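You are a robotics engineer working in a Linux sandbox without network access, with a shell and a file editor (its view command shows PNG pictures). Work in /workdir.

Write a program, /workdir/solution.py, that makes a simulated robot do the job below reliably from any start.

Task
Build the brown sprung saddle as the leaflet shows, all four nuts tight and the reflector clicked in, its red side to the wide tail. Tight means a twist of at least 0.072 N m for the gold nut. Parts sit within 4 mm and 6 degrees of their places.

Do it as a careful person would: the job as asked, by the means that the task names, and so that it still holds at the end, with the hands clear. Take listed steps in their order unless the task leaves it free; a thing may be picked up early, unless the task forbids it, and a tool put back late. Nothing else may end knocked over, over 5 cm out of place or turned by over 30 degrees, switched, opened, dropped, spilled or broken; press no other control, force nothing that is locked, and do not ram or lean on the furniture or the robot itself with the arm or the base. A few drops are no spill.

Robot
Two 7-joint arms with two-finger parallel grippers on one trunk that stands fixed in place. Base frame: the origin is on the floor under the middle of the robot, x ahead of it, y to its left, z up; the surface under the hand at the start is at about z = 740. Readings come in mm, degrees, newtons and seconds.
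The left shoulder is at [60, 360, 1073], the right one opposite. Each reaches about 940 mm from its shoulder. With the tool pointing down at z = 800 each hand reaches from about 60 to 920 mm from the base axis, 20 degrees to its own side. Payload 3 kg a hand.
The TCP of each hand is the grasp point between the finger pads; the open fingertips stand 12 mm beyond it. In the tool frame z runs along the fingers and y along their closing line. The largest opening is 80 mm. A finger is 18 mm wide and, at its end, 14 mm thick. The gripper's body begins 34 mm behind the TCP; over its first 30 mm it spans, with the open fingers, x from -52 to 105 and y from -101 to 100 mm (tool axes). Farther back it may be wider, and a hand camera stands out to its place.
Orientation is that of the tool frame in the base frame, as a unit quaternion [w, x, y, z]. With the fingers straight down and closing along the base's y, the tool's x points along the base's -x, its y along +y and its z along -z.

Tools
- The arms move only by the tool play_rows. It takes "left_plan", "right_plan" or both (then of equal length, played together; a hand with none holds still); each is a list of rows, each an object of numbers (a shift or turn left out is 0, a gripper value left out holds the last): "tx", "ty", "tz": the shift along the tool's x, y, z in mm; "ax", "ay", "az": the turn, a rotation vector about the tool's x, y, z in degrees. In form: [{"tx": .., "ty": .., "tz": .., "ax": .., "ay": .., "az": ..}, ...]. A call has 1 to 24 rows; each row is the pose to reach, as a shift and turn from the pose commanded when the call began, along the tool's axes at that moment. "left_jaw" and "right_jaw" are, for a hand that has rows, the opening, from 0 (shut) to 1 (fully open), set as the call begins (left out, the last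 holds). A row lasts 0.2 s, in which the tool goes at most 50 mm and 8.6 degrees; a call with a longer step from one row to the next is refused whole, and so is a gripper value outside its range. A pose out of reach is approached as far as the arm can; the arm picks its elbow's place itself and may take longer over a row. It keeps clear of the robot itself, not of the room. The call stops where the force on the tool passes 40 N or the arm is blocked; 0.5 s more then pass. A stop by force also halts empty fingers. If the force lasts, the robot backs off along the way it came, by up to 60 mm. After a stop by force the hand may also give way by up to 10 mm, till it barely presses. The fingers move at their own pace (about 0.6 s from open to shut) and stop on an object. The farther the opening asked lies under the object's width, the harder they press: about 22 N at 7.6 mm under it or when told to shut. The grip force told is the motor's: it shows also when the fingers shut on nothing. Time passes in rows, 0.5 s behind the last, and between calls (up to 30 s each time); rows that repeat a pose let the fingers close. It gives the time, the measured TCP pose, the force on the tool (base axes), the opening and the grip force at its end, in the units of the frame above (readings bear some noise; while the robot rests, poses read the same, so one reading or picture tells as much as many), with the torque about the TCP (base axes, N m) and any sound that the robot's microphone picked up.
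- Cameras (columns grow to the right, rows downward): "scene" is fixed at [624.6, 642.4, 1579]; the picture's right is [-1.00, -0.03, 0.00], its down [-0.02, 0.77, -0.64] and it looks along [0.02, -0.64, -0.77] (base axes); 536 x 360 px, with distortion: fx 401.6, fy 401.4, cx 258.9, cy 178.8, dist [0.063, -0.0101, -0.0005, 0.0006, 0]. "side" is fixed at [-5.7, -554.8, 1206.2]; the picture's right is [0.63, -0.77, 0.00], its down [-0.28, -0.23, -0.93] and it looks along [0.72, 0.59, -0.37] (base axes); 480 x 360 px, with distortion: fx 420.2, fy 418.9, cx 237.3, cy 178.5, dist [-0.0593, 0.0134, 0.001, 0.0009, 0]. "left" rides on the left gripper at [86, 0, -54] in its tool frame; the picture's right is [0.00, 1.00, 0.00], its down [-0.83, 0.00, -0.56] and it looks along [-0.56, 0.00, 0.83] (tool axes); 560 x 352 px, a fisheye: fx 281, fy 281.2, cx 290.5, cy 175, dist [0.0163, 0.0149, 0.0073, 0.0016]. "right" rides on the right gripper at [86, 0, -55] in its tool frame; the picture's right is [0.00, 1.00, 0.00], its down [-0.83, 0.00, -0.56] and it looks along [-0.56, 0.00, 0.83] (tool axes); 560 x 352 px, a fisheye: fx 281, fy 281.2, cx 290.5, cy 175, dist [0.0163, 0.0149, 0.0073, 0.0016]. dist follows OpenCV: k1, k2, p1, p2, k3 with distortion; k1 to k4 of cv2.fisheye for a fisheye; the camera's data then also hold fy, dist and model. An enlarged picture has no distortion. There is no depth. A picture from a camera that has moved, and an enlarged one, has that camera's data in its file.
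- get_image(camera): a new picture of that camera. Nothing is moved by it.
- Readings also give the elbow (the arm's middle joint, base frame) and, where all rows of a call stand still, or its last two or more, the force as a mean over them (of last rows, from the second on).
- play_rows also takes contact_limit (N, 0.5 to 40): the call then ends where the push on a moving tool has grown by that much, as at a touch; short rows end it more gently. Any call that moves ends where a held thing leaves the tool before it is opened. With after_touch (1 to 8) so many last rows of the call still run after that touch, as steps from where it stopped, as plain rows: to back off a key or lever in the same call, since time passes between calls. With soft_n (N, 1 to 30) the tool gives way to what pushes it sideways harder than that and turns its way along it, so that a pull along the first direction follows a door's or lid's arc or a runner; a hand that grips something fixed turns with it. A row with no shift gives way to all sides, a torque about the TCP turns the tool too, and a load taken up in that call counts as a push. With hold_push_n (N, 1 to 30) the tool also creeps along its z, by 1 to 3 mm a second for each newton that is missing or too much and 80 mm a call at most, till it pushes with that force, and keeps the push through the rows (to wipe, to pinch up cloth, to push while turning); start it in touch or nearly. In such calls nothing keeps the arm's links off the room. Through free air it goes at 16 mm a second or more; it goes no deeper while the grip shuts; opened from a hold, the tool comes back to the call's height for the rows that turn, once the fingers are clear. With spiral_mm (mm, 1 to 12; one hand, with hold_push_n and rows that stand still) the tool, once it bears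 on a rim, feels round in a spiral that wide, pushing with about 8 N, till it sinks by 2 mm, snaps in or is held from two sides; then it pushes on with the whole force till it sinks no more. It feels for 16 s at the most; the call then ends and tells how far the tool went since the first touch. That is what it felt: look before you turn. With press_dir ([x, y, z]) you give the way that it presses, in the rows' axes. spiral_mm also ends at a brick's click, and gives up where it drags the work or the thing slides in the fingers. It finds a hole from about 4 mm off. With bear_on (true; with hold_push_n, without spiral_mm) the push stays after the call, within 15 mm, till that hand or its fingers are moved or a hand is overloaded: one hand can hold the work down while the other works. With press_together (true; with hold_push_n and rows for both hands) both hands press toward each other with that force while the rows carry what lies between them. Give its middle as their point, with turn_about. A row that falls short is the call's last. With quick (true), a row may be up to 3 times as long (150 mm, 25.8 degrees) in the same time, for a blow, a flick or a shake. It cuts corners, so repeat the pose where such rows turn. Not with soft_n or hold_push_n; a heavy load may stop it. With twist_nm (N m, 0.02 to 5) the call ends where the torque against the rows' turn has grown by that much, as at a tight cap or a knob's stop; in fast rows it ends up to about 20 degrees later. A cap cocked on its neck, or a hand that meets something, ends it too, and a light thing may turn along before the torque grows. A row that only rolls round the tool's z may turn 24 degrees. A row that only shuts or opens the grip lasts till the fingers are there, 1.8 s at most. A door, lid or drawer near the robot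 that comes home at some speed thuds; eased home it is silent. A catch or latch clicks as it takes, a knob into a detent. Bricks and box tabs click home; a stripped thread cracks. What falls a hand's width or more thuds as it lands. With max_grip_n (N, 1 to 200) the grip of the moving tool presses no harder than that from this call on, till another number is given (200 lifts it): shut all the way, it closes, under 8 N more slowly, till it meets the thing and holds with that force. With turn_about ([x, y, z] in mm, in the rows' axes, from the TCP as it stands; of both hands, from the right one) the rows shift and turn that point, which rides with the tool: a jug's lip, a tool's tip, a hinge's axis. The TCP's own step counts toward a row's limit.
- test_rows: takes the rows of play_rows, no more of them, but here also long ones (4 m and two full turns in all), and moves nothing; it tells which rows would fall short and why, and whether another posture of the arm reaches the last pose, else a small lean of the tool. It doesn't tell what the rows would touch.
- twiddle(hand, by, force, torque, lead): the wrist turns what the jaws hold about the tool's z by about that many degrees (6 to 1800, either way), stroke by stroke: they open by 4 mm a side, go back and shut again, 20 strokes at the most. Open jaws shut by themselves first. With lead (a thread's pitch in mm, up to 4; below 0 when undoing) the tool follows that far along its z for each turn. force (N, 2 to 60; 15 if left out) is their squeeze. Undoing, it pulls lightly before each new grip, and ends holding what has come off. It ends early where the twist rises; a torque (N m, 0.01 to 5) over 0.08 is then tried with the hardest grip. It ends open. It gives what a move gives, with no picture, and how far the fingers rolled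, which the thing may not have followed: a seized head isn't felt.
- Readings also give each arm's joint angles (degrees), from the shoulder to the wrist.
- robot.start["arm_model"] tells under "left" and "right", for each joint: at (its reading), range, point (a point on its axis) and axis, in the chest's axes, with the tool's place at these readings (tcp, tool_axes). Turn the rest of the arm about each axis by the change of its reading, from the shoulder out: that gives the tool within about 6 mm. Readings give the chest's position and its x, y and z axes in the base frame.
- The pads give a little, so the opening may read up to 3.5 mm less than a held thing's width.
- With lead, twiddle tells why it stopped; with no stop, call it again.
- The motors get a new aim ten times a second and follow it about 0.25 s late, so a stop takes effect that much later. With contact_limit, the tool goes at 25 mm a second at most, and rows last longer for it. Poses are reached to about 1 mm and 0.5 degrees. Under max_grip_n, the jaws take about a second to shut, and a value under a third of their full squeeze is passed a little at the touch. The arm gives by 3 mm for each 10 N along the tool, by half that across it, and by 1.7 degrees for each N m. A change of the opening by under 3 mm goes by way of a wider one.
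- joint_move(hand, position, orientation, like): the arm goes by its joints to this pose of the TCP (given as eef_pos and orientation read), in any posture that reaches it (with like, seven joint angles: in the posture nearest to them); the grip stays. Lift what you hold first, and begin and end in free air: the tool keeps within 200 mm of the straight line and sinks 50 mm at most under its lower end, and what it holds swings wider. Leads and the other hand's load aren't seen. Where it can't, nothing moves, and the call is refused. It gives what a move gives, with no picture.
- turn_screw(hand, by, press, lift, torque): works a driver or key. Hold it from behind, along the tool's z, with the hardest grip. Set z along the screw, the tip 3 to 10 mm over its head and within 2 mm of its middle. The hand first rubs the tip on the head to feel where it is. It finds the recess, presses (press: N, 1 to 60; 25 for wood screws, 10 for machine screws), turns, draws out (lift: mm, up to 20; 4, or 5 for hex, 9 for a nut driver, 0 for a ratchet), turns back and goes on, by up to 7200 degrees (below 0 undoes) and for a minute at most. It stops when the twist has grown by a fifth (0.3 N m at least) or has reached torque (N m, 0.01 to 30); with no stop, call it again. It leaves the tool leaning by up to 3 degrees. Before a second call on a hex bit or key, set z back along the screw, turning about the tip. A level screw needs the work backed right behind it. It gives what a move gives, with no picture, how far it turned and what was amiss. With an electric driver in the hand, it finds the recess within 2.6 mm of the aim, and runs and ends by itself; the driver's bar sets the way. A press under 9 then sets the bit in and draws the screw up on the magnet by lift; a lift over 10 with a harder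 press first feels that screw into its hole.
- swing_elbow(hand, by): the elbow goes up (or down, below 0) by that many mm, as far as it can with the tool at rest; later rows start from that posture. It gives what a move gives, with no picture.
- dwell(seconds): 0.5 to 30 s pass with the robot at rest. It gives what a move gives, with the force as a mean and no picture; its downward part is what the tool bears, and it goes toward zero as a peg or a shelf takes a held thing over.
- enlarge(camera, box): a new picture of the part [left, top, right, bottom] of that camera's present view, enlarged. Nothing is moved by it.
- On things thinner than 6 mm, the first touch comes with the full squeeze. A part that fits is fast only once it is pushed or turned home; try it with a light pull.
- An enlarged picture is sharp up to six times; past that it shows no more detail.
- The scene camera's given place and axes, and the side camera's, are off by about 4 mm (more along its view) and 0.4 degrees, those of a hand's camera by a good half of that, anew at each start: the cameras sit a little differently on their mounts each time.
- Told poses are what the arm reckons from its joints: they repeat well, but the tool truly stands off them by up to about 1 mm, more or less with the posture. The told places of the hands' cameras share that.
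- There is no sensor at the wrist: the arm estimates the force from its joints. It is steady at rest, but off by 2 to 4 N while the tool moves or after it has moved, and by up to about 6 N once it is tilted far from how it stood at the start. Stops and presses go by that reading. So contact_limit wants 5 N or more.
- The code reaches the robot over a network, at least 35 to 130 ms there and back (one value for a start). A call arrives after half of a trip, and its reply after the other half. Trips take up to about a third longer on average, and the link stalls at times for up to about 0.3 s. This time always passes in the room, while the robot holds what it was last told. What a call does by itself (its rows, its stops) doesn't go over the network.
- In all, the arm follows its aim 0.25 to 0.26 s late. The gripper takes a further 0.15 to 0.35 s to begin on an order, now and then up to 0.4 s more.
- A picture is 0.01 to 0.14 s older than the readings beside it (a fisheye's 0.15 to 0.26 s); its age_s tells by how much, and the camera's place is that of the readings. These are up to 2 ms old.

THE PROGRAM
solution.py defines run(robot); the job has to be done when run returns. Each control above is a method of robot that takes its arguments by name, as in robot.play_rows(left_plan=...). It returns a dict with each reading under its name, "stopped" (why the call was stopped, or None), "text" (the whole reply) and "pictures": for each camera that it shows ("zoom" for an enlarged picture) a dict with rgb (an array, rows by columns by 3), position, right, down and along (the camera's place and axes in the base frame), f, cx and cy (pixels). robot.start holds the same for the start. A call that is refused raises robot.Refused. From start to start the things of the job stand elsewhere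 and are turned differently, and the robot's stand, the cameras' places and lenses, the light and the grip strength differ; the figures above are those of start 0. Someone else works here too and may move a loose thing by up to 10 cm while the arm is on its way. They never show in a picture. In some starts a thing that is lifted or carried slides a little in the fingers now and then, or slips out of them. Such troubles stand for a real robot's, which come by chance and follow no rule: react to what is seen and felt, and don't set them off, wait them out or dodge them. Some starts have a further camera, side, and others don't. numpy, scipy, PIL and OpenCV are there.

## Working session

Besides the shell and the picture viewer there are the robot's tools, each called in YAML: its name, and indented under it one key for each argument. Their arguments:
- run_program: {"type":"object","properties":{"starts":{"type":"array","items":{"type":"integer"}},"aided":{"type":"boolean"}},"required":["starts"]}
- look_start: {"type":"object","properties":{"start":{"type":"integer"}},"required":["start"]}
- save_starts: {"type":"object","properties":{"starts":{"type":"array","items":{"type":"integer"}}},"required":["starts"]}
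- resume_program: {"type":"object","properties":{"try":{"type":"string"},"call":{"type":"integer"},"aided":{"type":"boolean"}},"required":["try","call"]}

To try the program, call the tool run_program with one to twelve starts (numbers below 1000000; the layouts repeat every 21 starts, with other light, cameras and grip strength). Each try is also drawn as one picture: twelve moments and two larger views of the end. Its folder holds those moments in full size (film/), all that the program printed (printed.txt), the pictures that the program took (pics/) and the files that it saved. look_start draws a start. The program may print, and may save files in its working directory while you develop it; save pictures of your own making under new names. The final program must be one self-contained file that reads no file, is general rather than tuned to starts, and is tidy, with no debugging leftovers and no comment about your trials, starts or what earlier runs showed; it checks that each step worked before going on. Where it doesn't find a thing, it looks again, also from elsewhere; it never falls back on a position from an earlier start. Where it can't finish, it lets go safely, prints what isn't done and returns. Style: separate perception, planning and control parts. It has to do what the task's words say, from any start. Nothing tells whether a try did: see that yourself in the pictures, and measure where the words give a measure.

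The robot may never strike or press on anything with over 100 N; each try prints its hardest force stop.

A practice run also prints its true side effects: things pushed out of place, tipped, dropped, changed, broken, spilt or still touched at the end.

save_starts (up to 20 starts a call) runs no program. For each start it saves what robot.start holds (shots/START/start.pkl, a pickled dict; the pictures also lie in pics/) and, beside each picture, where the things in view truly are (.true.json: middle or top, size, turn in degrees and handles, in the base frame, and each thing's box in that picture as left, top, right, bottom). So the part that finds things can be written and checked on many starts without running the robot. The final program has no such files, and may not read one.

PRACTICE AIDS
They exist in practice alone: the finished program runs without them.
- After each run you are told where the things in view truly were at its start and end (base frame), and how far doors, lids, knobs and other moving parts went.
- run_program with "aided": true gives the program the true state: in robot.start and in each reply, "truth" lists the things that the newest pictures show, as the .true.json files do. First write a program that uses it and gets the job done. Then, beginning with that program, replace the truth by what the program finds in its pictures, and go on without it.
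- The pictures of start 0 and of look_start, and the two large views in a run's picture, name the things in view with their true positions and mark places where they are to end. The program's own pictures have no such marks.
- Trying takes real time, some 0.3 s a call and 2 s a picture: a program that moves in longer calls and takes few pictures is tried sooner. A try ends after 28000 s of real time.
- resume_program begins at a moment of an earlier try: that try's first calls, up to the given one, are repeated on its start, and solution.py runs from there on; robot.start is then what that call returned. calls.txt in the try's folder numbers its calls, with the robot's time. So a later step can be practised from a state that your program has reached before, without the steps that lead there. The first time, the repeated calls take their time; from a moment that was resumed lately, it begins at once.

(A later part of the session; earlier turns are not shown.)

```bash
cd /workdir && cat src/26_find.py
```

```text
class Chart:
    """The views laid over a piece of the ground: how yellow, dark, shiny and red each place looks."""

    HEIGHT, CELL = 14.0, 2

    def __init__(self, views, ground, centre, half, screens):
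        self.corner = np.round(centre[:2] - half)
        points = np.zeros((4 * int(half[0] / 2), 4 * int(half[1] / 2), 3))
        points[..., :2] = np.moveaxis(np.indices(points.shape[:2]), 0, -1) + self.corner
        points[..., 2] = ground.under(points) + self.HEIGHT
        self.points, coarse = points[1::self.CELL, 1::self.CELL], points[2::4, 2::4]
        sums, self.weight = dict.fromkeys((YELLOW, DARK, SHINY, RED), 0), np.zeros(self.points.shape[:2], np.float32)
        for view in views:
            seen = view.sees(coarse.reshape(-1, 3), screens).reshape(coarse.shape[:2]).astype(np.uint8)
            steep = unit(view.eye - coarse)[..., 2] ** 6 * view.f[0] / np.linalg.norm(view.eye - coarse, axis=-1)
            weight = cv2.resize(cv2.erode(seen, disc(1)) * steep, self.weight.shape[::-1], interpolation=cv2.INTER_NEAREST)
            pixels = cv2.resize(view.pixels(self.points.reshape(-1, 3)).reshape(*weight.shape, 2), points.shape[1::-1])
            blur = max(0.5, 0.4 * view.f[0] / (view.eye[2] - points[0, 0, 2]))
            self.weight += weight
            for look, amount in self._looks(view.sample(pixels, blur)).items():
                sums[look] = sums[look] + weight * amount
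        self.looks = {look: (total / np.maximum(self.weight, 1e-6)).astype(np.float32) for look, total in sums.items()}

    def _looks(self, rgb):
        def shrunk(values):
            return cv2.resize(values, self.weight.shape[::-1], interpolation=cv2.INTER_AREA)

        light = np.log(rgb[..., 1] + 15)
        yellow = shrunk(np.clip((yellowness(rgb) - 0.26) / 0.15, 0, 1))
        dark = np.clip((cv2.morphologyEx(shrunk(light), cv2.MORPH_BLACKHAT, disc(13)) - 0.3) / 0.35, 0, 1)
        tinted = np.clip((np.abs(rgb[..., 0] - rgb[..., 2]) / (rgb[..., 0] + rgb[..., 2] + 20) - 0.15) / 0.1, 0, 1)
        ridges = np.clip(cv2.morphologyEx(light, cv2.MORPH_TOPHAT, disc(3)) / 0.3 - 0.2, 0, 1)
        shine = cv2.dilate(shrunk(ridges), disc(1)) * (1 - cv2.dilate(shrunk(tinted), disc(1)))
        red = shrunk(np.clip((redness(rgb) - 0.12) / 0.1, 0, 1)) * (1 - yellow)
        return {YELLOW: yellow, DARK: dark, SHINY: shine, RED: red}

    def erase(self, things, margin, looks=(YELLOW, DARK, SHINY)):
        """Wipes out what the things themselves put on the chart."""
        blank = Relief(self.corner, np.zeros(np.array(self.weight.shape) * self.CELL))
        covered = blank.with_things(things).under(self.points, margin) > 0
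        for look in looks:
            self.looks[look][covered] = 0

    def peaks(self, look, stencils, apart, least, most):
        """The best matches of the stencils: the place of each, and its score for every stencil."""
        scores = np.array([cv2.filter2D(self.looks[look], -1, s, borderType=cv2.BORDER_CONSTANT) for s in stencils])
        best, found = scores.max(0) * (self.weight > 0), []
        while len(found) < most and best.max() > least:
            i, j = np.unravel_index(best.argmax(), best.shape)
            found.append((self.points[i, j] - self.HEIGHT * UP, scores[:, i, j]))
            cv2.circle(best, (int(j), int(i)), int(apart / self.CELL), 0, -1)
        return found


def stencil(inside, band):
    """A filter that gives the mean over the cells inside, less the mean over a band round them."""
    inside = inside.astype(np.uint8)
    around = cv2.dilate(inside, disc(band + 1)) - cv2.dilate(inside, disc(1))
    return (inside / inside.sum() - around / around.sum()).astype(np.float32)


def top_view(shape, at):
    """Which cells of a chart the shape covers when it stands at the chart's middle."""
    half = 2 * int(0.5 * np.linalg.norm(shape.corners(), axis=1).max() + 8)
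    return Relief(np.full(2, -half), np.full((2 * half + 1,) * 2, -99.0)).with_things([(shape, at)]).heights[::2, ::2] > -99


@functools.lru_cache(maxsize=None)
def lies_of(kind):
    """The ways in which a kind may lie, as (number of its rest, pose, stencil)."""
    lies = [(k, spin(turn) @ rest) for k, rest in enumerate(kind.rests)
            for turn in range(0, 360, 15 if not kind.turns else 30 if abs(rest[2, 2]) < 0.5 else 360)]
    return [(k, lie, stencil(top_view(kind.bulk, lie), 3)) for k, lie in lies]


def best_views(views, point, screens, most=3):
    """The views that show a point best, from different places."""
    probes = point + np.vstack([ring(12, 10, 6), 15 * UP])
    worth = [view.sees(probes, screens).mean() ** 2 * view.f[0] / np.linalg.norm(view.eye - point) for view in views]
    chosen = []
    for k in np.argsort(worth)[::-1]:
        if worth[k] > 0.1 * max(worth) and all(np.linalg.norm(views[k].eye - other.eye) > 15 for other in chosen):
            chosen.append(views[k])
    return chosen[:most]


def fit_part(kind, guess, views, screens, shift, tilt, turn):
    """Fits a part that may be off the guess by about so many mm and degrees."""
    shift = np.broadcast_to(shift, 3)
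    reach = 2.4 * max(shift.max(), np.radians(max(tilt, 0 if kind.turns else turn)) * kind.radius / 2)
    fit = fit_shape(kind.shape, guess, views, [*shift, tilt, tilt, turn], reach, screens)
    return Part(kind, fit.at, fit.support * min(1.0, fit.count / 40))


def refit(part, views, screens, move=np.eye(4)):
    return fit_part(part.kind, part.at @ move, views, screens, 2.5, part.kind.wobble / 2, part.kind.whirl / 2)


def polished(part, views, screens):
    """The best fit near a part's pose."""
    for _ in range(2):
        part = max([part] + [refit(part, views, screens, echo) for echo in part.kind.echoes], key=lambda fit: fit.support)
    return facing(part, views, screens)


def facing(part, views, screens=()):
    """The part, turned round if it is the reflector and the views show its red side on the other face."""
    votes = 0
    for view, side in itertools.product(views if part.kind is REFLECTOR else (), (-1, 1)):
        points = carry(part.at, block((5.5 * side,), (-16, -8, 0, 8, 16), (0, 6, 12)))
        points = points[view.sees(points, screens)]
        if len(points) and side * part.at[:3, 0] @ unit(view.eye - points[0]) > 0.15:
            votes -= side * np.sign(redness(view.sample(view.pixels(points)[None], 1)) - 0.2).sum()
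    return part if votes >= 0 else Part(part.kind, part.at @ spin(180), part.support)


def is_seated(part, seat):
    askew = angle(part.at[:3, 2], seat[:3, 2]) if part.kind.turns else twist_between(part.at, seat)
    return part.support > part.kind.doubtful and distance(part.at, seat) < 3.5 and askew < 5


def guesses(kind, place, scores):
    """The poses worth trying for a kind whose stencils scored so at a place."""
    lies, found = lies_of(kind), []
    for rest in range(len(kind.rests)):
        ranked = sorted((k for k, lie in enumerate(lies) if lie[0] == rest), key=lambda k: -scores[k])
        if scores[ranked[0]] > (0.85 if kind is RAIL else 0.5) * scores.max():
            found += [shifted(lies[ranked[0]][1], place) @ variant for variant in kind.variants(rest)]
    return found


def identify(kinds, place, scores, views, screens):
    """The part among the kinds that best explains the views of a place."""
    tries = [fit_part(kind, guess, views, screens, (4, 4, 5), kind.wobble, kind.whirl)
             for kind, score in zip(kinds, scores) for guess in guesses(kind, place, score)]
    tries.sort(key=lambda part: -part.support)
    return max((refit(part, views, screens) for part in tries[:3]), key=lambda part: part.support)


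def spot_parts(scene, views, centre, half, hunches=()):
    """The loose parts that the views show within a rectangle; a hunch stands unless a better part is found in its place."""
    built = [(part.kind.bulk, scene.saddle @ part.at) for part in scene.fitted]
    screens = scene.furniture()[1:] + built
    chart = Chart(views, scene.ground, centre, np.asarray(half), screens + [(WORK_BOARD, scene.board), (STUDS_SHAPE, scene.saddle)])
    chart.erase(built, 6)
    chart.erase([(Shape(6).wire(RIM.wires[:, :3], 12), scene.saddle), (STUDS_SHAPE, scene.saddle)], 2, (DARK, SHINY))
    found = []
    for group in ([LARGE_CAP, SMALL_CAP], [RAIL], [WIDE_SPRING, SLIM_SPRING], [NUT], [REFLECTOR]):
        kinds = [kind for kind in group if scene.missing(kind)]
        if not kinds:
            continue
        stencils = [[lie[2] for lie in lies_of(kind)] for kind in kinds]
        most = sum(scene.missing(kind) for kind in kinds) + 4
        for place, scores in chart.peaks(kinds[0].look, sum(stencils, []), 1.8 * kinds[0].radius, kinds[0].faintest, most):
            near = best_views(views, place, screens)
            if not near:
                continue
            place[2] = (place[2] + scene.fixtures.under(place, 4)) / 2 if kinds != [NUT] else scene.fixtures.under(place, 8)
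            part = identify(kinds, place, np.split(scores, len(kinds)), near, screens + [(p.kind.bulk, p.at) for p in found])
            part.score = scores.max()
            if part.support > part.kind.doubtful and all(distance(part.at, other.at) > 14 for other in found):
                found.append(part)
                chart.erase([(part.kind.bulk, part.at)], 9)
    for hunch in hunches:
        rivals = [part for part in found if distance(part.at, hunch.at) < 14]
        if hunch.support > max([hunch.kind.doubtful] + [part.support for part in rivals]):
            found = [part for part in found if part not in rivals] + [hunch]
    return [facing(part, views, screens) for part in found]


def find_saddle(views, table):
    """The saddle's pose by its brown rim, or None."""
    ground = Relief(np.array([200, -500]), np.full((900, 1000), table - TABLE - 6))
    chart = Chart(views, ground, np.array([650, 0]), np.array([400, 450]), ())
    turns = [spin(turn) for turn in range(0, 360, 15)]
    rim = Shape(6).wire(RIM.wires[:, :3], 10)
    fits = []
    for place, scores in chart.peaks(RED, [stencil(top_view(rim, turn), 5) for turn in turns], 60, 0.1, 2):
        for flip in (spin(0), spin(180)):
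            guess = pose([*place[:2], table - TABLE]) @ turns[scores.argmax()] @ flip
            fits.append(fit_shape(RIM, guess, views, [10, 10, 4, 0.3, 0.3, 8], 30, tolerance=2))
    best = max(fits, key=lambda fit: fit.support, default=None)
    return best.at if best and best.support > 0.2 else None


def find_leaflet(views, board):
    """The leaflet's pose, searched for beyond the saddle, or None."""
    starts = itertools.product((200, 260, 320), (-120, -40, 40, 120), (-12, 12))
    fits = [fit_shape(LEAFLET, board @ pose((x, y, TABLE), (0, 0, turn)), views, [25, 30, 2, 0.3, 0.3, 7], 60,
                      [(SHELL, board)], 2) for x, y, turn in starts]
    best = max(fits, key=lambda fit: fit.support)
    return best.at if best.support > 0.3 else None


def find_mount(views):
    """The camera's true pose on the hand, from views of the open fingers told in the tool's frame."""
    fit = fit_shape(pads_shape(WIDEST), pose(MOUNT[:3, 3]), views, [2.5, 2.5, 2.5, 0.2, 0.2, 0.2], 8, tolerance=0.12)
    return Fit(pose(MOUNT[:3, 3]) @ inverse(fit.at) @ MOUNT, fit.support, fit.count)


def fit_saddle(scene, views, shift, rise, turn, screens=()):
    """The saddle's pose by its studs and socket, from where it was last seen."""
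    screens = [(SHELL, scene.saddle), *scene.parts(), *screens]
    return fit_shape(STUDS_SHAPE, scene.saddle, views, [shift, shift, rise, 0.05, 0.05, turn], 2.5 * shift, screens)


def fit_held(held, views):
    """The pose of the part in the fingers, from views told in the tool's frame."""
    kind = held.kind

    def fitted(guess, shift, swivel):
        freedom = [shift, 0.3, shift, 0.7, swivel, 0.7]
        fit = fit_shape(kind.shape, guess, views, freedom, 2.5 * shift)
        return Part(kind, fit.at, fit.support)

    near = fitted(held.at, 1.5, 2)
    slid = max((fitted(pose(turn=(0, swivel, 0)) @ held.at, 4, 6) for swivel in (-14, 0, 14)), key=lambda part: part.support)
    slid = fitted(slid.at, 1.5, 2)
    return facing(slid if slid.support > 1.15 * near.support else near, views)
```

```bash
cd /workdir && cat src/30_plan.py
```

```text
# ======================================================================================================================
# Planning
# ======================================================================================================================

GAPE = 12.0  # how much wider than a part the fingers open round it
CRUISE = 12.0  # the room that a travelling hand keeps under itself
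NUT_GAPE, FIRST_STROKE = 22.0, 120  # the opening with which the fingers turn back round a nut; the stroke that starts it
NEVER = 1e3  # the cost of what cannot be done


def raised(T, by):
    return shifted(T, by * UP)


def screwed(degrees):
    """How a nut moves when it is turned clockwise."""
    return pose((0, 0, -PITCH * degrees / 360), (0, 0, -degrees))


def gripped(reading, width):
    """Whether the fingers read as they do when shut on something of that width."""
    return -3.5 < reading - width < 0.5


class Reach:
    """Which tool poses suit one arm."""

    LONGEST, HAND, OFFSET, TURN = 712.0, 206.8, 88.0, 145.0

    def __init__(self, shoulder):
        self.shoulder = shoulder
        self.side = np.sign(shoulder[1])
        self.parking = pose(shoulder + (340, 90 * self.side, 40)) @ DOWN

    def wrist(self, tools):
        axes = tools[..., :3, 2]
        tops = tools[..., :3, 3] - self.HAND * axes
        inward = self.shoulder - tops
        return tops + self.OFFSET * unit(inward - axes * (inward * axes).sum(-1, keepdims=True))

    def stretch(self, tools):
        return np.linalg.norm(self.wrist(tools) - self.shoulder, axis=-1)

    def turn(self, tools):
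        """The tool's turn about the vertical: the middle of the wrist's range there, and how far it is from that."""
        A, out = tools @ DOWN, self.wrist(tools) - self.shoulder
        middle = np.degrees(np.arctan2(out[..., 1], out[..., 0])) - 45 * self.side
        return middle, wrapped(np.degrees(np.arctan2(A[..., 1, 0] - A[..., 0, 1], A[..., 0, 0] + A[..., 1, 1])) - middle)

    def strain(self, tools):
        stretch, turn = self.stretch(tools), np.abs(self.turn(tools)[1])
        cost = (np.maximum(stretch - 685, 0) / 15) ** 2 + (np.maximum(turn - 100, 0) / 35) ** 2
        return np.where((stretch > self.LONGEST) | (turn > self.TURN), NEVER, cost)

    def effort(self, start, tools):
        """The cost of turning the hand from the start to each pose."""
        return np.abs(sum(self.turn(tools)) - sum(self.turn(start))) / 120

    def pulled_in(self, tool, longest=LONGEST):
        """The pose, moved toward the shoulder as far as it takes to reach it."""
        for _ in range(3):
            inward = unit((self.shoulder - self.wrist(tool)) * (1, 1, 0))
            tool = shifted(tool, inward * max(0.0, self.stretch(tool) - longest))
        return tool

    def path(self, start, goal, step, turn_step=8.0):
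        """Poses along a straight line, turning the way that keeps the wrist within its range."""
        turns = [sum(self.turn(T)) for T in (start, goal)]
        leans = [rotvec(T @ DOWN @ spin(-turn)) for T, turn in zip((start, goal), turns)]
        swept = np.hypot(turns[1] - turns[0], np.linalg.norm(leans[1] - leans[0]))
        count = max(1, int(np.ceil(max(distance(start, goal) / step, swept / turn_step))))
        while True:
            poses = [pose(start[:3, 3] + s * (goal - start)[:3, 3], leans[0] + s * (leans[1] - leans[0]))
                     @ spin(turns[0] + s * (turns[1] - turns[0])) @ DOWN for s in np.linspace(0, 1, count + 1)]
            if all(twist_between(a, b) < turn_step + 0.3 for a, b in zip(poses, poses[1:])):
                return poses[1:]
            count += 1


def skin(corners, spacing):
    """Points over the faces of a six-sided body, given as two rectangles of four corners."""
    grid = np.reshape(corners, (2, 2, 2, 3))
    for axis in range(3):
        count = int(np.ceil(np.linalg.norm(np.diff(grid, axis=axis), axis=-1).max() / spacing)) + 1
        grid = np.linspace(grid.take(0, axis), grid.take(1, axis), count, axis=axis)
    outer = np.ones(grid.shape[:3], bool)
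    outer[1:-1, 1:-1, 1:-1] = False
    return grid[outer]


@functools.lru_cache(maxsize=None)
def hand_points(inner, outer):
    """Points on the pads, and on the rest of the hand, for fingers that sweep between two openings."""
    pad, shank = finger_blocks(inner, outer)
    pad, shank = skin(pad, 4.5), skin(shank, 9)
    return (np.vstack([pad, pad * (1, -1, 1)]),
            np.vstack([shank, shank * (1, -1, 1)] + [skin(body, 12) for body in PALM]))


def gap_under(tools, points, relief, within):
    placed = np.float32(points) @ np.float32(tools[:, :3, :3]).swapaxes(1, 2) + np.float32(tools[:, None, :3, 3])
    return (placed[..., 2] - relief.under(placed, within)).min(1)


def headroom(reach, tools, relief, inner, outer, berth=0, held=None):
    """How far each tool pose could sink before the hand, what it holds or the forearm came too near anything."""
    tools = np.reshape(tools, (-1, 4, 4))
    pads, rest = hand_points(round(inner), round(outer))
    gaps = [gap_under(tools, pads, relief, 2 + berth) - 1, gap_under(tools, rest, relief, 5 + berth) - 3]
    if held is not None:
        gaps.append(gap_under(tools, carry(held.at, held.kind.bulk.corners()), relief, 5 + berth) - 2)
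    wrists, underside = reach.wrist(tools), np.vstack([-UP, ring(0.75, -0.66, 6)])
    balls = [(tools[:, :3, 3] - back * tools[:, :3, 2], radius) for back, radius in ((150, 62), (reach.HAND, 58))]
    balls += [(wrists + length * unit(reach.shoulder - wrists), 58) for length in (0, 70, 140, 210)]
    for centres, radius in balls:
        points = centres[:, None] + radius * underside
        gaps.append((points[..., 2] - relief.under(points, 20)).min(1))
    return np.min(gaps, axis=0)


def lacking(arm, tools, relief):
    """How much higher each pose has to be for the arm to travel there."""
    return CRUISE - headroom(arm.reach, tools, relief, arm.width if arm.held else 0, WIDEST, 4, arm.held)


def aloft(arm, tool, relief, at_least=0.0):
    """The lowest pose over this one that the arm may travel to."""
    return raised(tool, max(at_least, lacking(arm, tool, relief)[0] + 0.5))


def plan_route(arm, goal, relief):
    """The corners of a free way to the goal: up as far as needed, across and down."""
    poses = np.array([arm.aim] + arm.reach.path(arm.aim, goal, 8, 4))
    lacks = lacking(arm, poses, relief)
    if lacks.max() < 2:
        return [goal]
    level = (poses[:, 2, 3] + lacks).max() + 8
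    corners = [arm.reach.pulled_in(raised(T, level - T[2, 3]), 716) for T in (arm.aim, goal) if T[2, 3] < level]
    return corners + [goal]


def distaste(tools, shunned):
    """The cost of each tool pose for being like those that have come to nothing."""
    costs = np.zeros(len(tools))
    for failed in shunned:
        alike = np.einsum("nij,ij->n", tools[:, :3, :3], failed[:3, :3]) > 2.8
        costs += 5 * (alike & (np.linalg.norm(tools[:, :3, 3] - failed[:3, 3], axis=1) < 25))
    return costs


def pose_costs(arm, tools, widths, relief, shunned=(), steepest=0.22):
    """The cost of standing at each tool pose round a part of that width, with room to open the fingers."""
    widths = np.broadcast_to(widths, len(tools))
    costs = arm.reach.strain(tools) + arm.reach.effort(arm.aim, tools) + distaste(tools, shunned)
    costs += NEVER * ((tools[:, 2, 2] > -0.6) | (np.abs(tools[:, 2, 1]) > steepest)) + 12 * np.abs(tools[:, 2, 1])
    for width in np.unique(widths):
        left = np.flatnonzero((costs < NEVER) & (widths == width))
        for berth, cost in ((0, NEVER), (2, 2.2), (4, 0.7)):
            if len(left):
                tight = headroom(arm.reach, tools[left], relief, width + 2, width + GAPE, berth) < 0
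                costs[left[tight]] += cost
                left = left[~tight]
    return costs


def setting_costs(arm, kind, place, relief):
    """For each grip of a kind, the cost of setting the part down at a place with it, or of taking it up there."""
    costs = pose_costs(arm, place @ kind.grips, kind.widths, relief)
    return np.tile(costs.reshape(kind.turns, -1).min(0), kind.turns) if kind.turns else costs


class Pick:
    """A way to pick a part up, for its seat or else for a spare place on the board."""

    def __init__(self, arm, at, tool, grip, width, cost, spare):
        self.arm, self.at, self.tool, self.grip, self.width, self.cost, self.spare = arm, at, tool, grip, width, cost, spare


def spare_places(scene, kind, relief, most=4):
    """Poses in which a part of this kind can rest on free places of the board, the roomiest first."""
    level = scene.board[2, 3] + BOARD
    room = cv2.distanceTransform((np.abs(relief.heights - level) < 3).astype(np.uint8), cv2.DIST_L2, 3)
    places = []
    for _ in range(most):
        i, j = np.unravel_index(room.argmax(), room.shape)
        if room[i, j] > kind.radius + 12:
            places += [pose([*(relief.corner + (i, j)), level]) @ spin(turn) @ kind.rests[rest] for rest in kind.stands
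                       for turn in range(0, 360, 360 if kind.turns and rest == 0 else 30)]
        cv2.circle(room, (int(j), int(i)), 90, 0, -1)
    return places


def takings(arms, part, relief, shunned, skews):
    """The arm, the part's pose, the tool's poses and their costs, for each way of going for a part."""
    kind, found = part.kind, []
    for arm, at, skew in itertools.product(arms, kind.aliases(part.at), skews):
        tools = at @ kind.grips @ pose((0, 0, 6), skew) @ pose((0, 0, -6))
        costs = pose_costs(arm, tools, kind.widths + np.linalg.norm(skew) / 4, relief, shunned, kind.steepest)
        if costs.min() < NEVER:
            found.append((arm, at, tools, costs + kind.costs + 1.5 * arm.parked + np.linalg.norm(skew) / 4))
    return found


def plan_pick(arms, scene, part, seat, shunned):
    """The cheapest way to pick the part up so that it can go on to its seat, at once or after a new grip; or None."""
    kind, relief, round_seat = part.kind, scene.relief(part), scene.relief_for(seat)
    ways = takings(arms, part, relief, shunned, [(0, 0, 0)])
    if min((costs.min() for *_, costs in ways), default=NEVER) > 6:
        ways += takings(arms, part, relief, shunned, kind.skews)
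    if not ways:
        return None

    def cheapest(onward, spare):
        picks = [Pick(arm, at, tools[k], kind.grips[k], kind.widths[k], total[k], spare) for arm, at, tools, costs in ways
                 for total in [costs + onward[arm]] for k in [total.argmin()]]
        return min(picks, key=lambda pick: pick.cost)

    seating = {arm: setting_costs(arm, kind, scene.saddle @ seat, round_seat) + kind.costs for arm in arms}
    best = cheapest(seating, None)
    for spare in spare_places(scene, kind, relief) if best.cost > 9 else ():
        there = {arm: setting_costs(arm, kind, spare, relief) for arm in arms}
        second = min((there[arm] + kind.costs + seating[arm]).min() for arm in arms)
        if second < NEVER or distance(spare, part.at) > 60:
            best = min(best, cheapest({arm: there[arm] + min(second, 40) + 3 for arm in arms}, spare), key=lambda pick: pick.cost)
    return best if best.cost < NEVER else None


def plan_setting(arm, place, relief, any_turn, sweep=0):
    """The turn of the held part, about its axis, with which to set it down at a place; or None.

    With a sweep, the hand is to have room for turning the part on by so many degrees.
    """
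    turns = np.arange(0, 360, 10) if any_turn else np.zeros(1)
    tools = np.array([place @ spin(turn) @ inverse(arm.held.at) for turn in turns])
    each = np.minimum(pose_costs(arm, tools, arm.width + 1, relief), pose_costs(arm, raised(tools, 3), arm.width - 1, relief) + 8)
    costs = each + sum(np.minimum(np.roll(each, k), 3) / 2 for k in range(1, sweep // 10 + 1))
    return spin(turns[costs.argmin()]) if costs.min() < NEVER else None


def seating_pose(held, planned, place):
    """The tool's pose that puts the held part at a place; a round part keeps the turn that the planned pose gives it."""
    if held.kind.turns:
        now = planned @ held.at
        place = pose(place[:3, 3], (swing(now[:3, 2], place[:3, 2]) @ now)[:3, :3])
    return place @ inverse(held.at)


def hidden_share(eyes, points, relief):
    """For each eye, the share of the points that the relief hides from it."""
    rays = points + (eyes[:, None] - points) * np.linspace(0.08, 0.9, 40)[:, None, None, None]
    return (relief.under(rays) > rays[..., 2]).any(0).mean(1)


def plan_vantage(arm, target, radius, relief, shunned=()):
    """Two poses side by side from which the hand's camera sees the target well, and their cost."""
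    sideways = np.cross(unit((target - arm.reach.shoulder) * (1, 1, 0)), UP)
    options = list(itertools.product(range(0, 360, 20), (0, 15, 30), (105, 140, 180, 230), (-45, 0, 45)))
    pairs = np.array([[pose(target, lean * sideways) @ spin(turn) @ DOWN @ pose((0, aside + half, -depth))
                       for half in (-50, 50)] for turn, lean, depth, aside in options])
    costs = np.array([lean / 12 + depth / 50 + abs(aside) / 60 for _, lean, depth, aside in options])
    probes = target + np.vstack([ring(radius, 0, 6), 0 * UP])
    for tools in pairs.swapaxes(0, 1):
        costs += arm.reach.strain(tools) / 2 + arm.reach.effort(arm.aim, tools) / 2 + NEVER * (lacking(arm, tools, relief) > 0)
        costs += 6 * hidden_share((tools @ MOUNT)[:, :3, 3], probes, relief)
        for used in shunned:
            costs += 2 * (np.linalg.norm((tools @ MOUNT)[:, :3, 3] - (used @ MOUNT)[:3, 3], axis=1) < 70)
    return sorted(pairs[costs.argmin()], key=lambda tool: distance(tool, arm.aim)), costs.min()


class Strokes:
    """A run of equal strokes that turn a nut clockwise, each from the same grip."""

    def __init__(self, arm, grip, sweep, upright, cost):
        self.arm, self.grip, self.sweep, self.upright, self.cost = arm, grip, sweep, upright, cost
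        self.total = min(720, 6 * sweep)


def plan_strokes(arms, scene, nut, shunned):
    """The best strokes for a nut on its stud, with room for it to come down meanwhile; or None."""
    turns, options, relief = np.arange(0, -360, -5), [], scene.relief(nut)
    descent = np.clip(nut.at[2, 3] - NUT_SEAT, 0, 2 * PITCH)
    for arm, lean, (height, shallow) in itertools.product(arms, both_ways(7, 14, 21), ((-1.5, 0), (0, 1.2))):
        grips_ = np.array([grip_pose(turn, lean, height) for turn in turns])
        tools = scene.saddle @ nut.at @ grips_
        costs = arm.reach.strain(tools) + distaste(tools, shunned)
        costs += NEVER * (headroom(arm.reach, tools, relief, 14, NUT_GAPE) < descent)
        for first, sweep in itertools.product(range(0, len(turns), 12), (60, 120, 180)):
            worst = np.roll(costs, -first)[:sweep // 5 + 1].max()
            cost = worst + 240 / sweep + shallow + abs(lean) / 5 + 2 * arm.parked + arm.reach.effort(arm.aim, tools[first]) / 3
            options.append(Strokes(arm, grips_[first], sweep, lean == 0, cost))
    best = min(options, key=lambda strokes: strokes.cost)
    return best if best.cost < NEVER else None


def survey_poses(reach, board, round_):
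    """Poses from which one arm looks over its half of the work place; each round looks from elsewhere."""
    rounds = [[(-190, 230, 210, 0), (-60, 250, 210, 0), (70, 210, 210, 0)],
              [(120, 70, 230, 80), (110, 300, 200, 80), (-110, 320, 200, 80), (-120, 40, 230, 80)],
              [(-230, 60, 250, 0), (-150, 400, 230, 0), (60, 400, 230, 0), (130, 60, 260, 0)]]
    return [reach.pulled_in(board @ pose((x, reach.side * y, z), (0, 0, -reach.side * turn)) @ DOWN, 700)
            for x, y, z, turn in rounds[round_ % len(rounds)]]
```

```bash
cd /workdir && cat src/40_arm.py src/42_crew.py
```

```text
# ======================================================================================================================
# Control
# ======================================================================================================================

class Trouble(Exception):
    """A step has not gone as planned."""


def told(picture):
    """The camera's pose as the picture's data give it."""
    return pose(picture["position"], rotvec(np.c_[picture["right"], picture["down"], picture["along"]]))


def rows_for(start, poses):
    """The poses as rows of shifts and turns from the start."""
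    rows, last = [], np.zeros(3)
    for step in inverse(start) @ np.array(poses):
        turn = rotvec(step)
        last = turn - 360 * unit(turn) if turn @ last < -90 ** 2 else turn
        rows.append(dict(zip(("tx", "ty", "tz", "ax", "ay", "az"), np.round(np.r_[step[:3, 3], last], 3).tolist())))
    return rows


class Arm:
    """One arm with its gripper and its camera. Its aim is the pose that it was last sent to; at is where it reads to be."""

    def __init__(self, robot, name):
        self.robot, self.name = robot, name
        self.reach = Reach(np.add(robot.start["chest position"], robot.start["arm_model"][name]["point"][0]))
        self.camera = robot.start["pictures"][name]
        self.mount, self.held, self.parked = MOUNT, None, False
        self.aim = told(self.camera) @ inverse(MOUNT)
        self._bias = robot.start[f"{name}_eef_pos"] - self.aim[:3, 3]
        self._read(robot.start)

    def _read(self, reply):
        turn = Rotation.from_quat(np.roll(reply[f"{self.name}_orientation"], -1)).as_matrix()
        self.at = pose(reply[f"{self.name}_eef_pos"] - self._bias, turn)
        self.width, self.heard = reply[f"{self.name}_gripper_width"], reply["text"].partition("heard:")[2].split("\n")[0]

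    def play(self, poses, opening=None, **limits):
        """Takes the tool through the poses, a row each; tells whether it came to the last one."""
        jaw = {} if opening is None else {f"{self.name}_jaw": float(min(opening / WIDEST, 1))}
        for first in range(0, len(poses), 24):
            some, width = poses[first:first + 24], self.width
            reply = self.robot.play_rows(**{f"{self.name}_plan": rows_for(self.aim, some)}, **jaw, **limits)
            self._read(reply)
            came = not reply["stopped"] and distance(self.at, some[-1]) < 12 and twist_between(self.at, some[-1]) < 4
            self.aim = some[-1] if came else self.at
            if self.held and (self.width < width - 4 or self.width < 3):
                raise Slip(self)
            if not came:
                return False
        return True

    def follow(self, corners, opening=None, rest=0):
        """Goes briskly from corner to corner, and stays at the last for some rows."""
        poses = []
        for start, goal in zip([self.aim] + corners, corners):
            poses += self.reach.path(start, goal, 45) + [goal]
        return self.play(poses + corners[-1:] * rest, opening)

    def ease(self, goal, force=12):
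        """Goes slowly to the goal, unless it touches something."""
        return self.play(self.reach.path(self.aim, goal, 5), contact_limit=force)

    def set_jaws(self, opening):
        self.play([self.aim], opening)

    def screw(self, axis, by, step, lead=0.0, opening=None, **limits):
        """Turns the tool clockwise about the z of the axis frame, sinking by the lead for each turn; tells how far it got."""
        start, angles = self.aim, np.linspace(0, by, int(np.ceil(abs(by) / step)) + 1)[opening is None:]
        poses = [axis @ pose((0, 0, -lead * a / 360), (0, 0, -a)) @ inverse(axis) @ start for a in angles]
        if self.play(poses, opening, **limits):
            return by
        return by / 2 + wrapped(-rotvec(self.at @ inverse(start)) @ axis[:3, 2] - by / 2)

    def look(self, points=None, box=None):
        """An enlarged view of some points, or of a box in the camera's picture."""
        size = np.array(self.camera["rgb"].shape[1::-1])
        if box is None:
            pixels = Lens(self.aim @ self.mount, self.camera).pixels(points)
            box = [pixels.min(0), pixels.max(0)]
        low, high = np.reshape(box, (2, 2))
        box = np.r_[np.clip(low, 0, size - 40), np.clip(np.maximum(high, low + 40), 40, size)]
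        reply = self.robot.enlarge(camera=self.name, box=np.rint(box).astype(int).tolist())
        picture = reply["pictures"]["zoom"]
        tool = told(picture) @ inverse(MOUNT)
        off = tool @ inverse(self.aim)
        share = 0.6 if distance(tool, self.aim) < 1.2 else 1.0
        self.aim = nudged(self.aim, share * np.r_[(tool - self.aim)[:3, 3], rotvec(off)])
        held = [(self.held.kind.bulk, tool @ self.held.at)] if self.held else []
        return View(tool @ self.mount, picture, [(hand_shape(round(self.width)), tool)] + held)

    def own(self, view):
        """One of this arm's views, told in the tool's frame."""
        return View(self.mount, view.picture, [(view.screens[0][0], pose())])

    def calibrate(self):
        """Finds how the camera sits on the hand; tells whether the open fingers showed clearly."""
        fit = find_mount([View(MOUNT, self.look(box=FINGERS_BOX).picture)])
        if fit.support > 0.7:
            self.mount = fit.at
        return fit.support > 0.7


class Slip(Trouble):
    """A part has left the fingers."""

    def __init__(self, arm):
        super().__init__("it has slipped out of the fingers")
        self.part, arm.held = Part(arm.held.kind, arm.at @ arm.held.at, 0.0), None


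class Crew:
    """Gets the two arms about, one at a time, and keeps the scene up to date with what they see."""

    def __init__(self, robot):
        self.robot = robot
        self.arms = [Arm(robot, "left"), Arm(robot, "right")]
        self.scene = None
        self.shunned = []  # tool poses that have come to nothing
        self.surveys = 0

    def _go(self, arm, goal, opening=None, rest=0):
        for _ in range(3):
            corners = plan_route(arm, goal, self.scene.relief()) if self.scene else [goal]
            if arm.follow(corners, opening, rest):
                return
        self.shunned.append(goal)
        raise Trouble(f"the {arm.name} arm could not get to its place")

    def travel(self, arm, goal, opening=None, rest=0):
        for other in self.arms:
            if other is not arm:
                self.park(other)
        arm.parked = False
        self._go(arm, goal, opening, rest)

    def park(self, arm):
        if not arm.parked:
            self._go(arm, arm.reach.parking, None if arm.held else WIDEST)
            arm.parked = True

    def withdraw(self, arm):
        """Lifts the hand clear of everything, gently at first."""
        rise = lacking(arm, arm.aim, self.scene.relief())[0]
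        if rise > 0:
            top = arm.reach.pulled_in(raised(arm.aim, rise + 1), 716)
            arm.play([raised(arm.aim, min(rise, step)) for step in (2, 6, 12, 20, 32)] + arm.reach.path(
                raised(arm.aim, min(rise, 32)), top, 25))

    def views_of(self, target, radius, preferred=None):
        """Two close views of a place."""
        relief = self.scene.relief()
        plans = {arm: plan_vantage(arm, target, radius, relief, self.shunned) for arm in self.arms}
        arm = min(plans, key=lambda arm: plans[arm][1] + arm.parked + 4 * (arm is not preferred))
        if plans[arm][1] >= NEVER:
            raise Trouble("no hand can look there")
        views = []
        for tool in plans[arm][0]:
            self.travel(arm, tool, WIDEST, rest=2)
            views.append(arm.look(around(target, radius)))
        return views

    def views_over(self, arm, tool, rise, points):
        """Two views of some points and of the fingers, from over a tool pose and to both sides of it."""
        sides = sorted((tool @ pose((0, aside, 0)) for aside in (-25, 25)), key=lambda T: distance(T, arm.aim))
        rise = max(rise, lacking(arm, sides + [tool], self.scene.relief()).max() + 0.5)
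        views = []
        for side in sides:
            self.travel(arm, arm.reach.pulled_in(raised(side, rise), 716), None if arm.held else WIDEST, rest=2)
            held = carry(arm.aim @ arm.held.at, arm.held.kind.bulk.corners()) if arm.held else points
            views.append(arm.look(np.vstack([points, held + 6, held - 6])))
        return views

    def find_work(self):
        """Finds the saddle and the leaflet, and learns how the hands' cameras sit."""
        views = [View(told(picture), picture) for picture in self.robot.start["pictures"].values()]
        fixed = [name for name in self.robot.start["pictures"] if name not in ("left", "right")]
        for arm in self.arms:
            self.park(arm)
        pictures = [self.robot.get_image(camera=name)["pictures"][name] for name in fixed]
        room = [View(told(picture), picture) for picture in pictures]
        saddle = find_saddle(views + room, TABLE_TOP)
        for arm, place in itertools.product(self.arms, ((400, 200, 1200), (550, 100, 1200))):
            if saddle is None:
                self.travel(arm, pose(np.multiply(place, (1, arm.reach.side, 1))) @ DOWN, rest=2)
                views.append(arm.look(box=SURVEY_BOX))
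                saddle = find_saddle(views[-2:], TABLE_TOP)
        if saddle is None:
            raise Trouble("the saddle is not to be seen")
        self.scene = Scene(saddle, find_leaflet(room, saddle))
        views = self._sweep()
        for shift, rise, turn in ((6, 3, 2), (12, 6, 6), (12, 6, 6)):
            fit = fit_saddle(self.scene, self.views_of(saddle[:3, 3] + (-20, 0, 35), 105), shift, rise, turn)
            if fit.support > 0.3:
                self.scene = Scene(fit.at, self.scene.leaflet if self.scene.leaflet is not None else find_leaflet(views, fit.at))
                return self._chart(views)
            self.shunned += [arm.aim for arm in self.arms]
        raise Trouble("the saddle's studs are not to be seen")

    def _sweep(self):
        views = []
        for arm in sorted(self.arms, key=lambda arm: arm.parked):
            for tool in survey_poses(arm.reach, self.scene.board, self.surveys):
                self.travel(arm, aloft(arm, tool, self.scene.relief()), WIDEST, rest=2)
                if arm.mount is MOUNT:
                    arm.calibrate()
                views.append(arm.look(box=SURVEY_BOX))
        self.surveys += 1
        return views

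    def _chart(self, views):
        self.scene.take_in(spot_parts(self.scene, views, self.scene.board[:3, 3] + (20, 0, 0), (280, 470)))

    def survey(self):
        """Looks over the whole work place for loose parts."""
        self._chart(self._sweep())

    def inspect(self, part, arm):
        """Looks closely at where a part is thought to be; returns the parts that lie there now."""
        scene, place = self.scene, part.at[:3, 3]
        radius = part.kind.radius + (35 if part.support else 90)
        views = self.views_of(place, radius, arm)
        scene.loose.remove(part)
        found = spot_parts(scene, views, place, (radius + 30, radius + 30), [refit(part, views, scene.screens())])
        near = [other for other in found if distance(other.at, part.at) < radius - other.kind.radius]
        close = [polished(other, views, scene.screens(*scene.at_place_of(other))) for other in near]
        for other in close:
            other.close = True
        scene.take_in([other for other in found if other not in near] + close)
        return [other for other in close if other in scene.loose]
```

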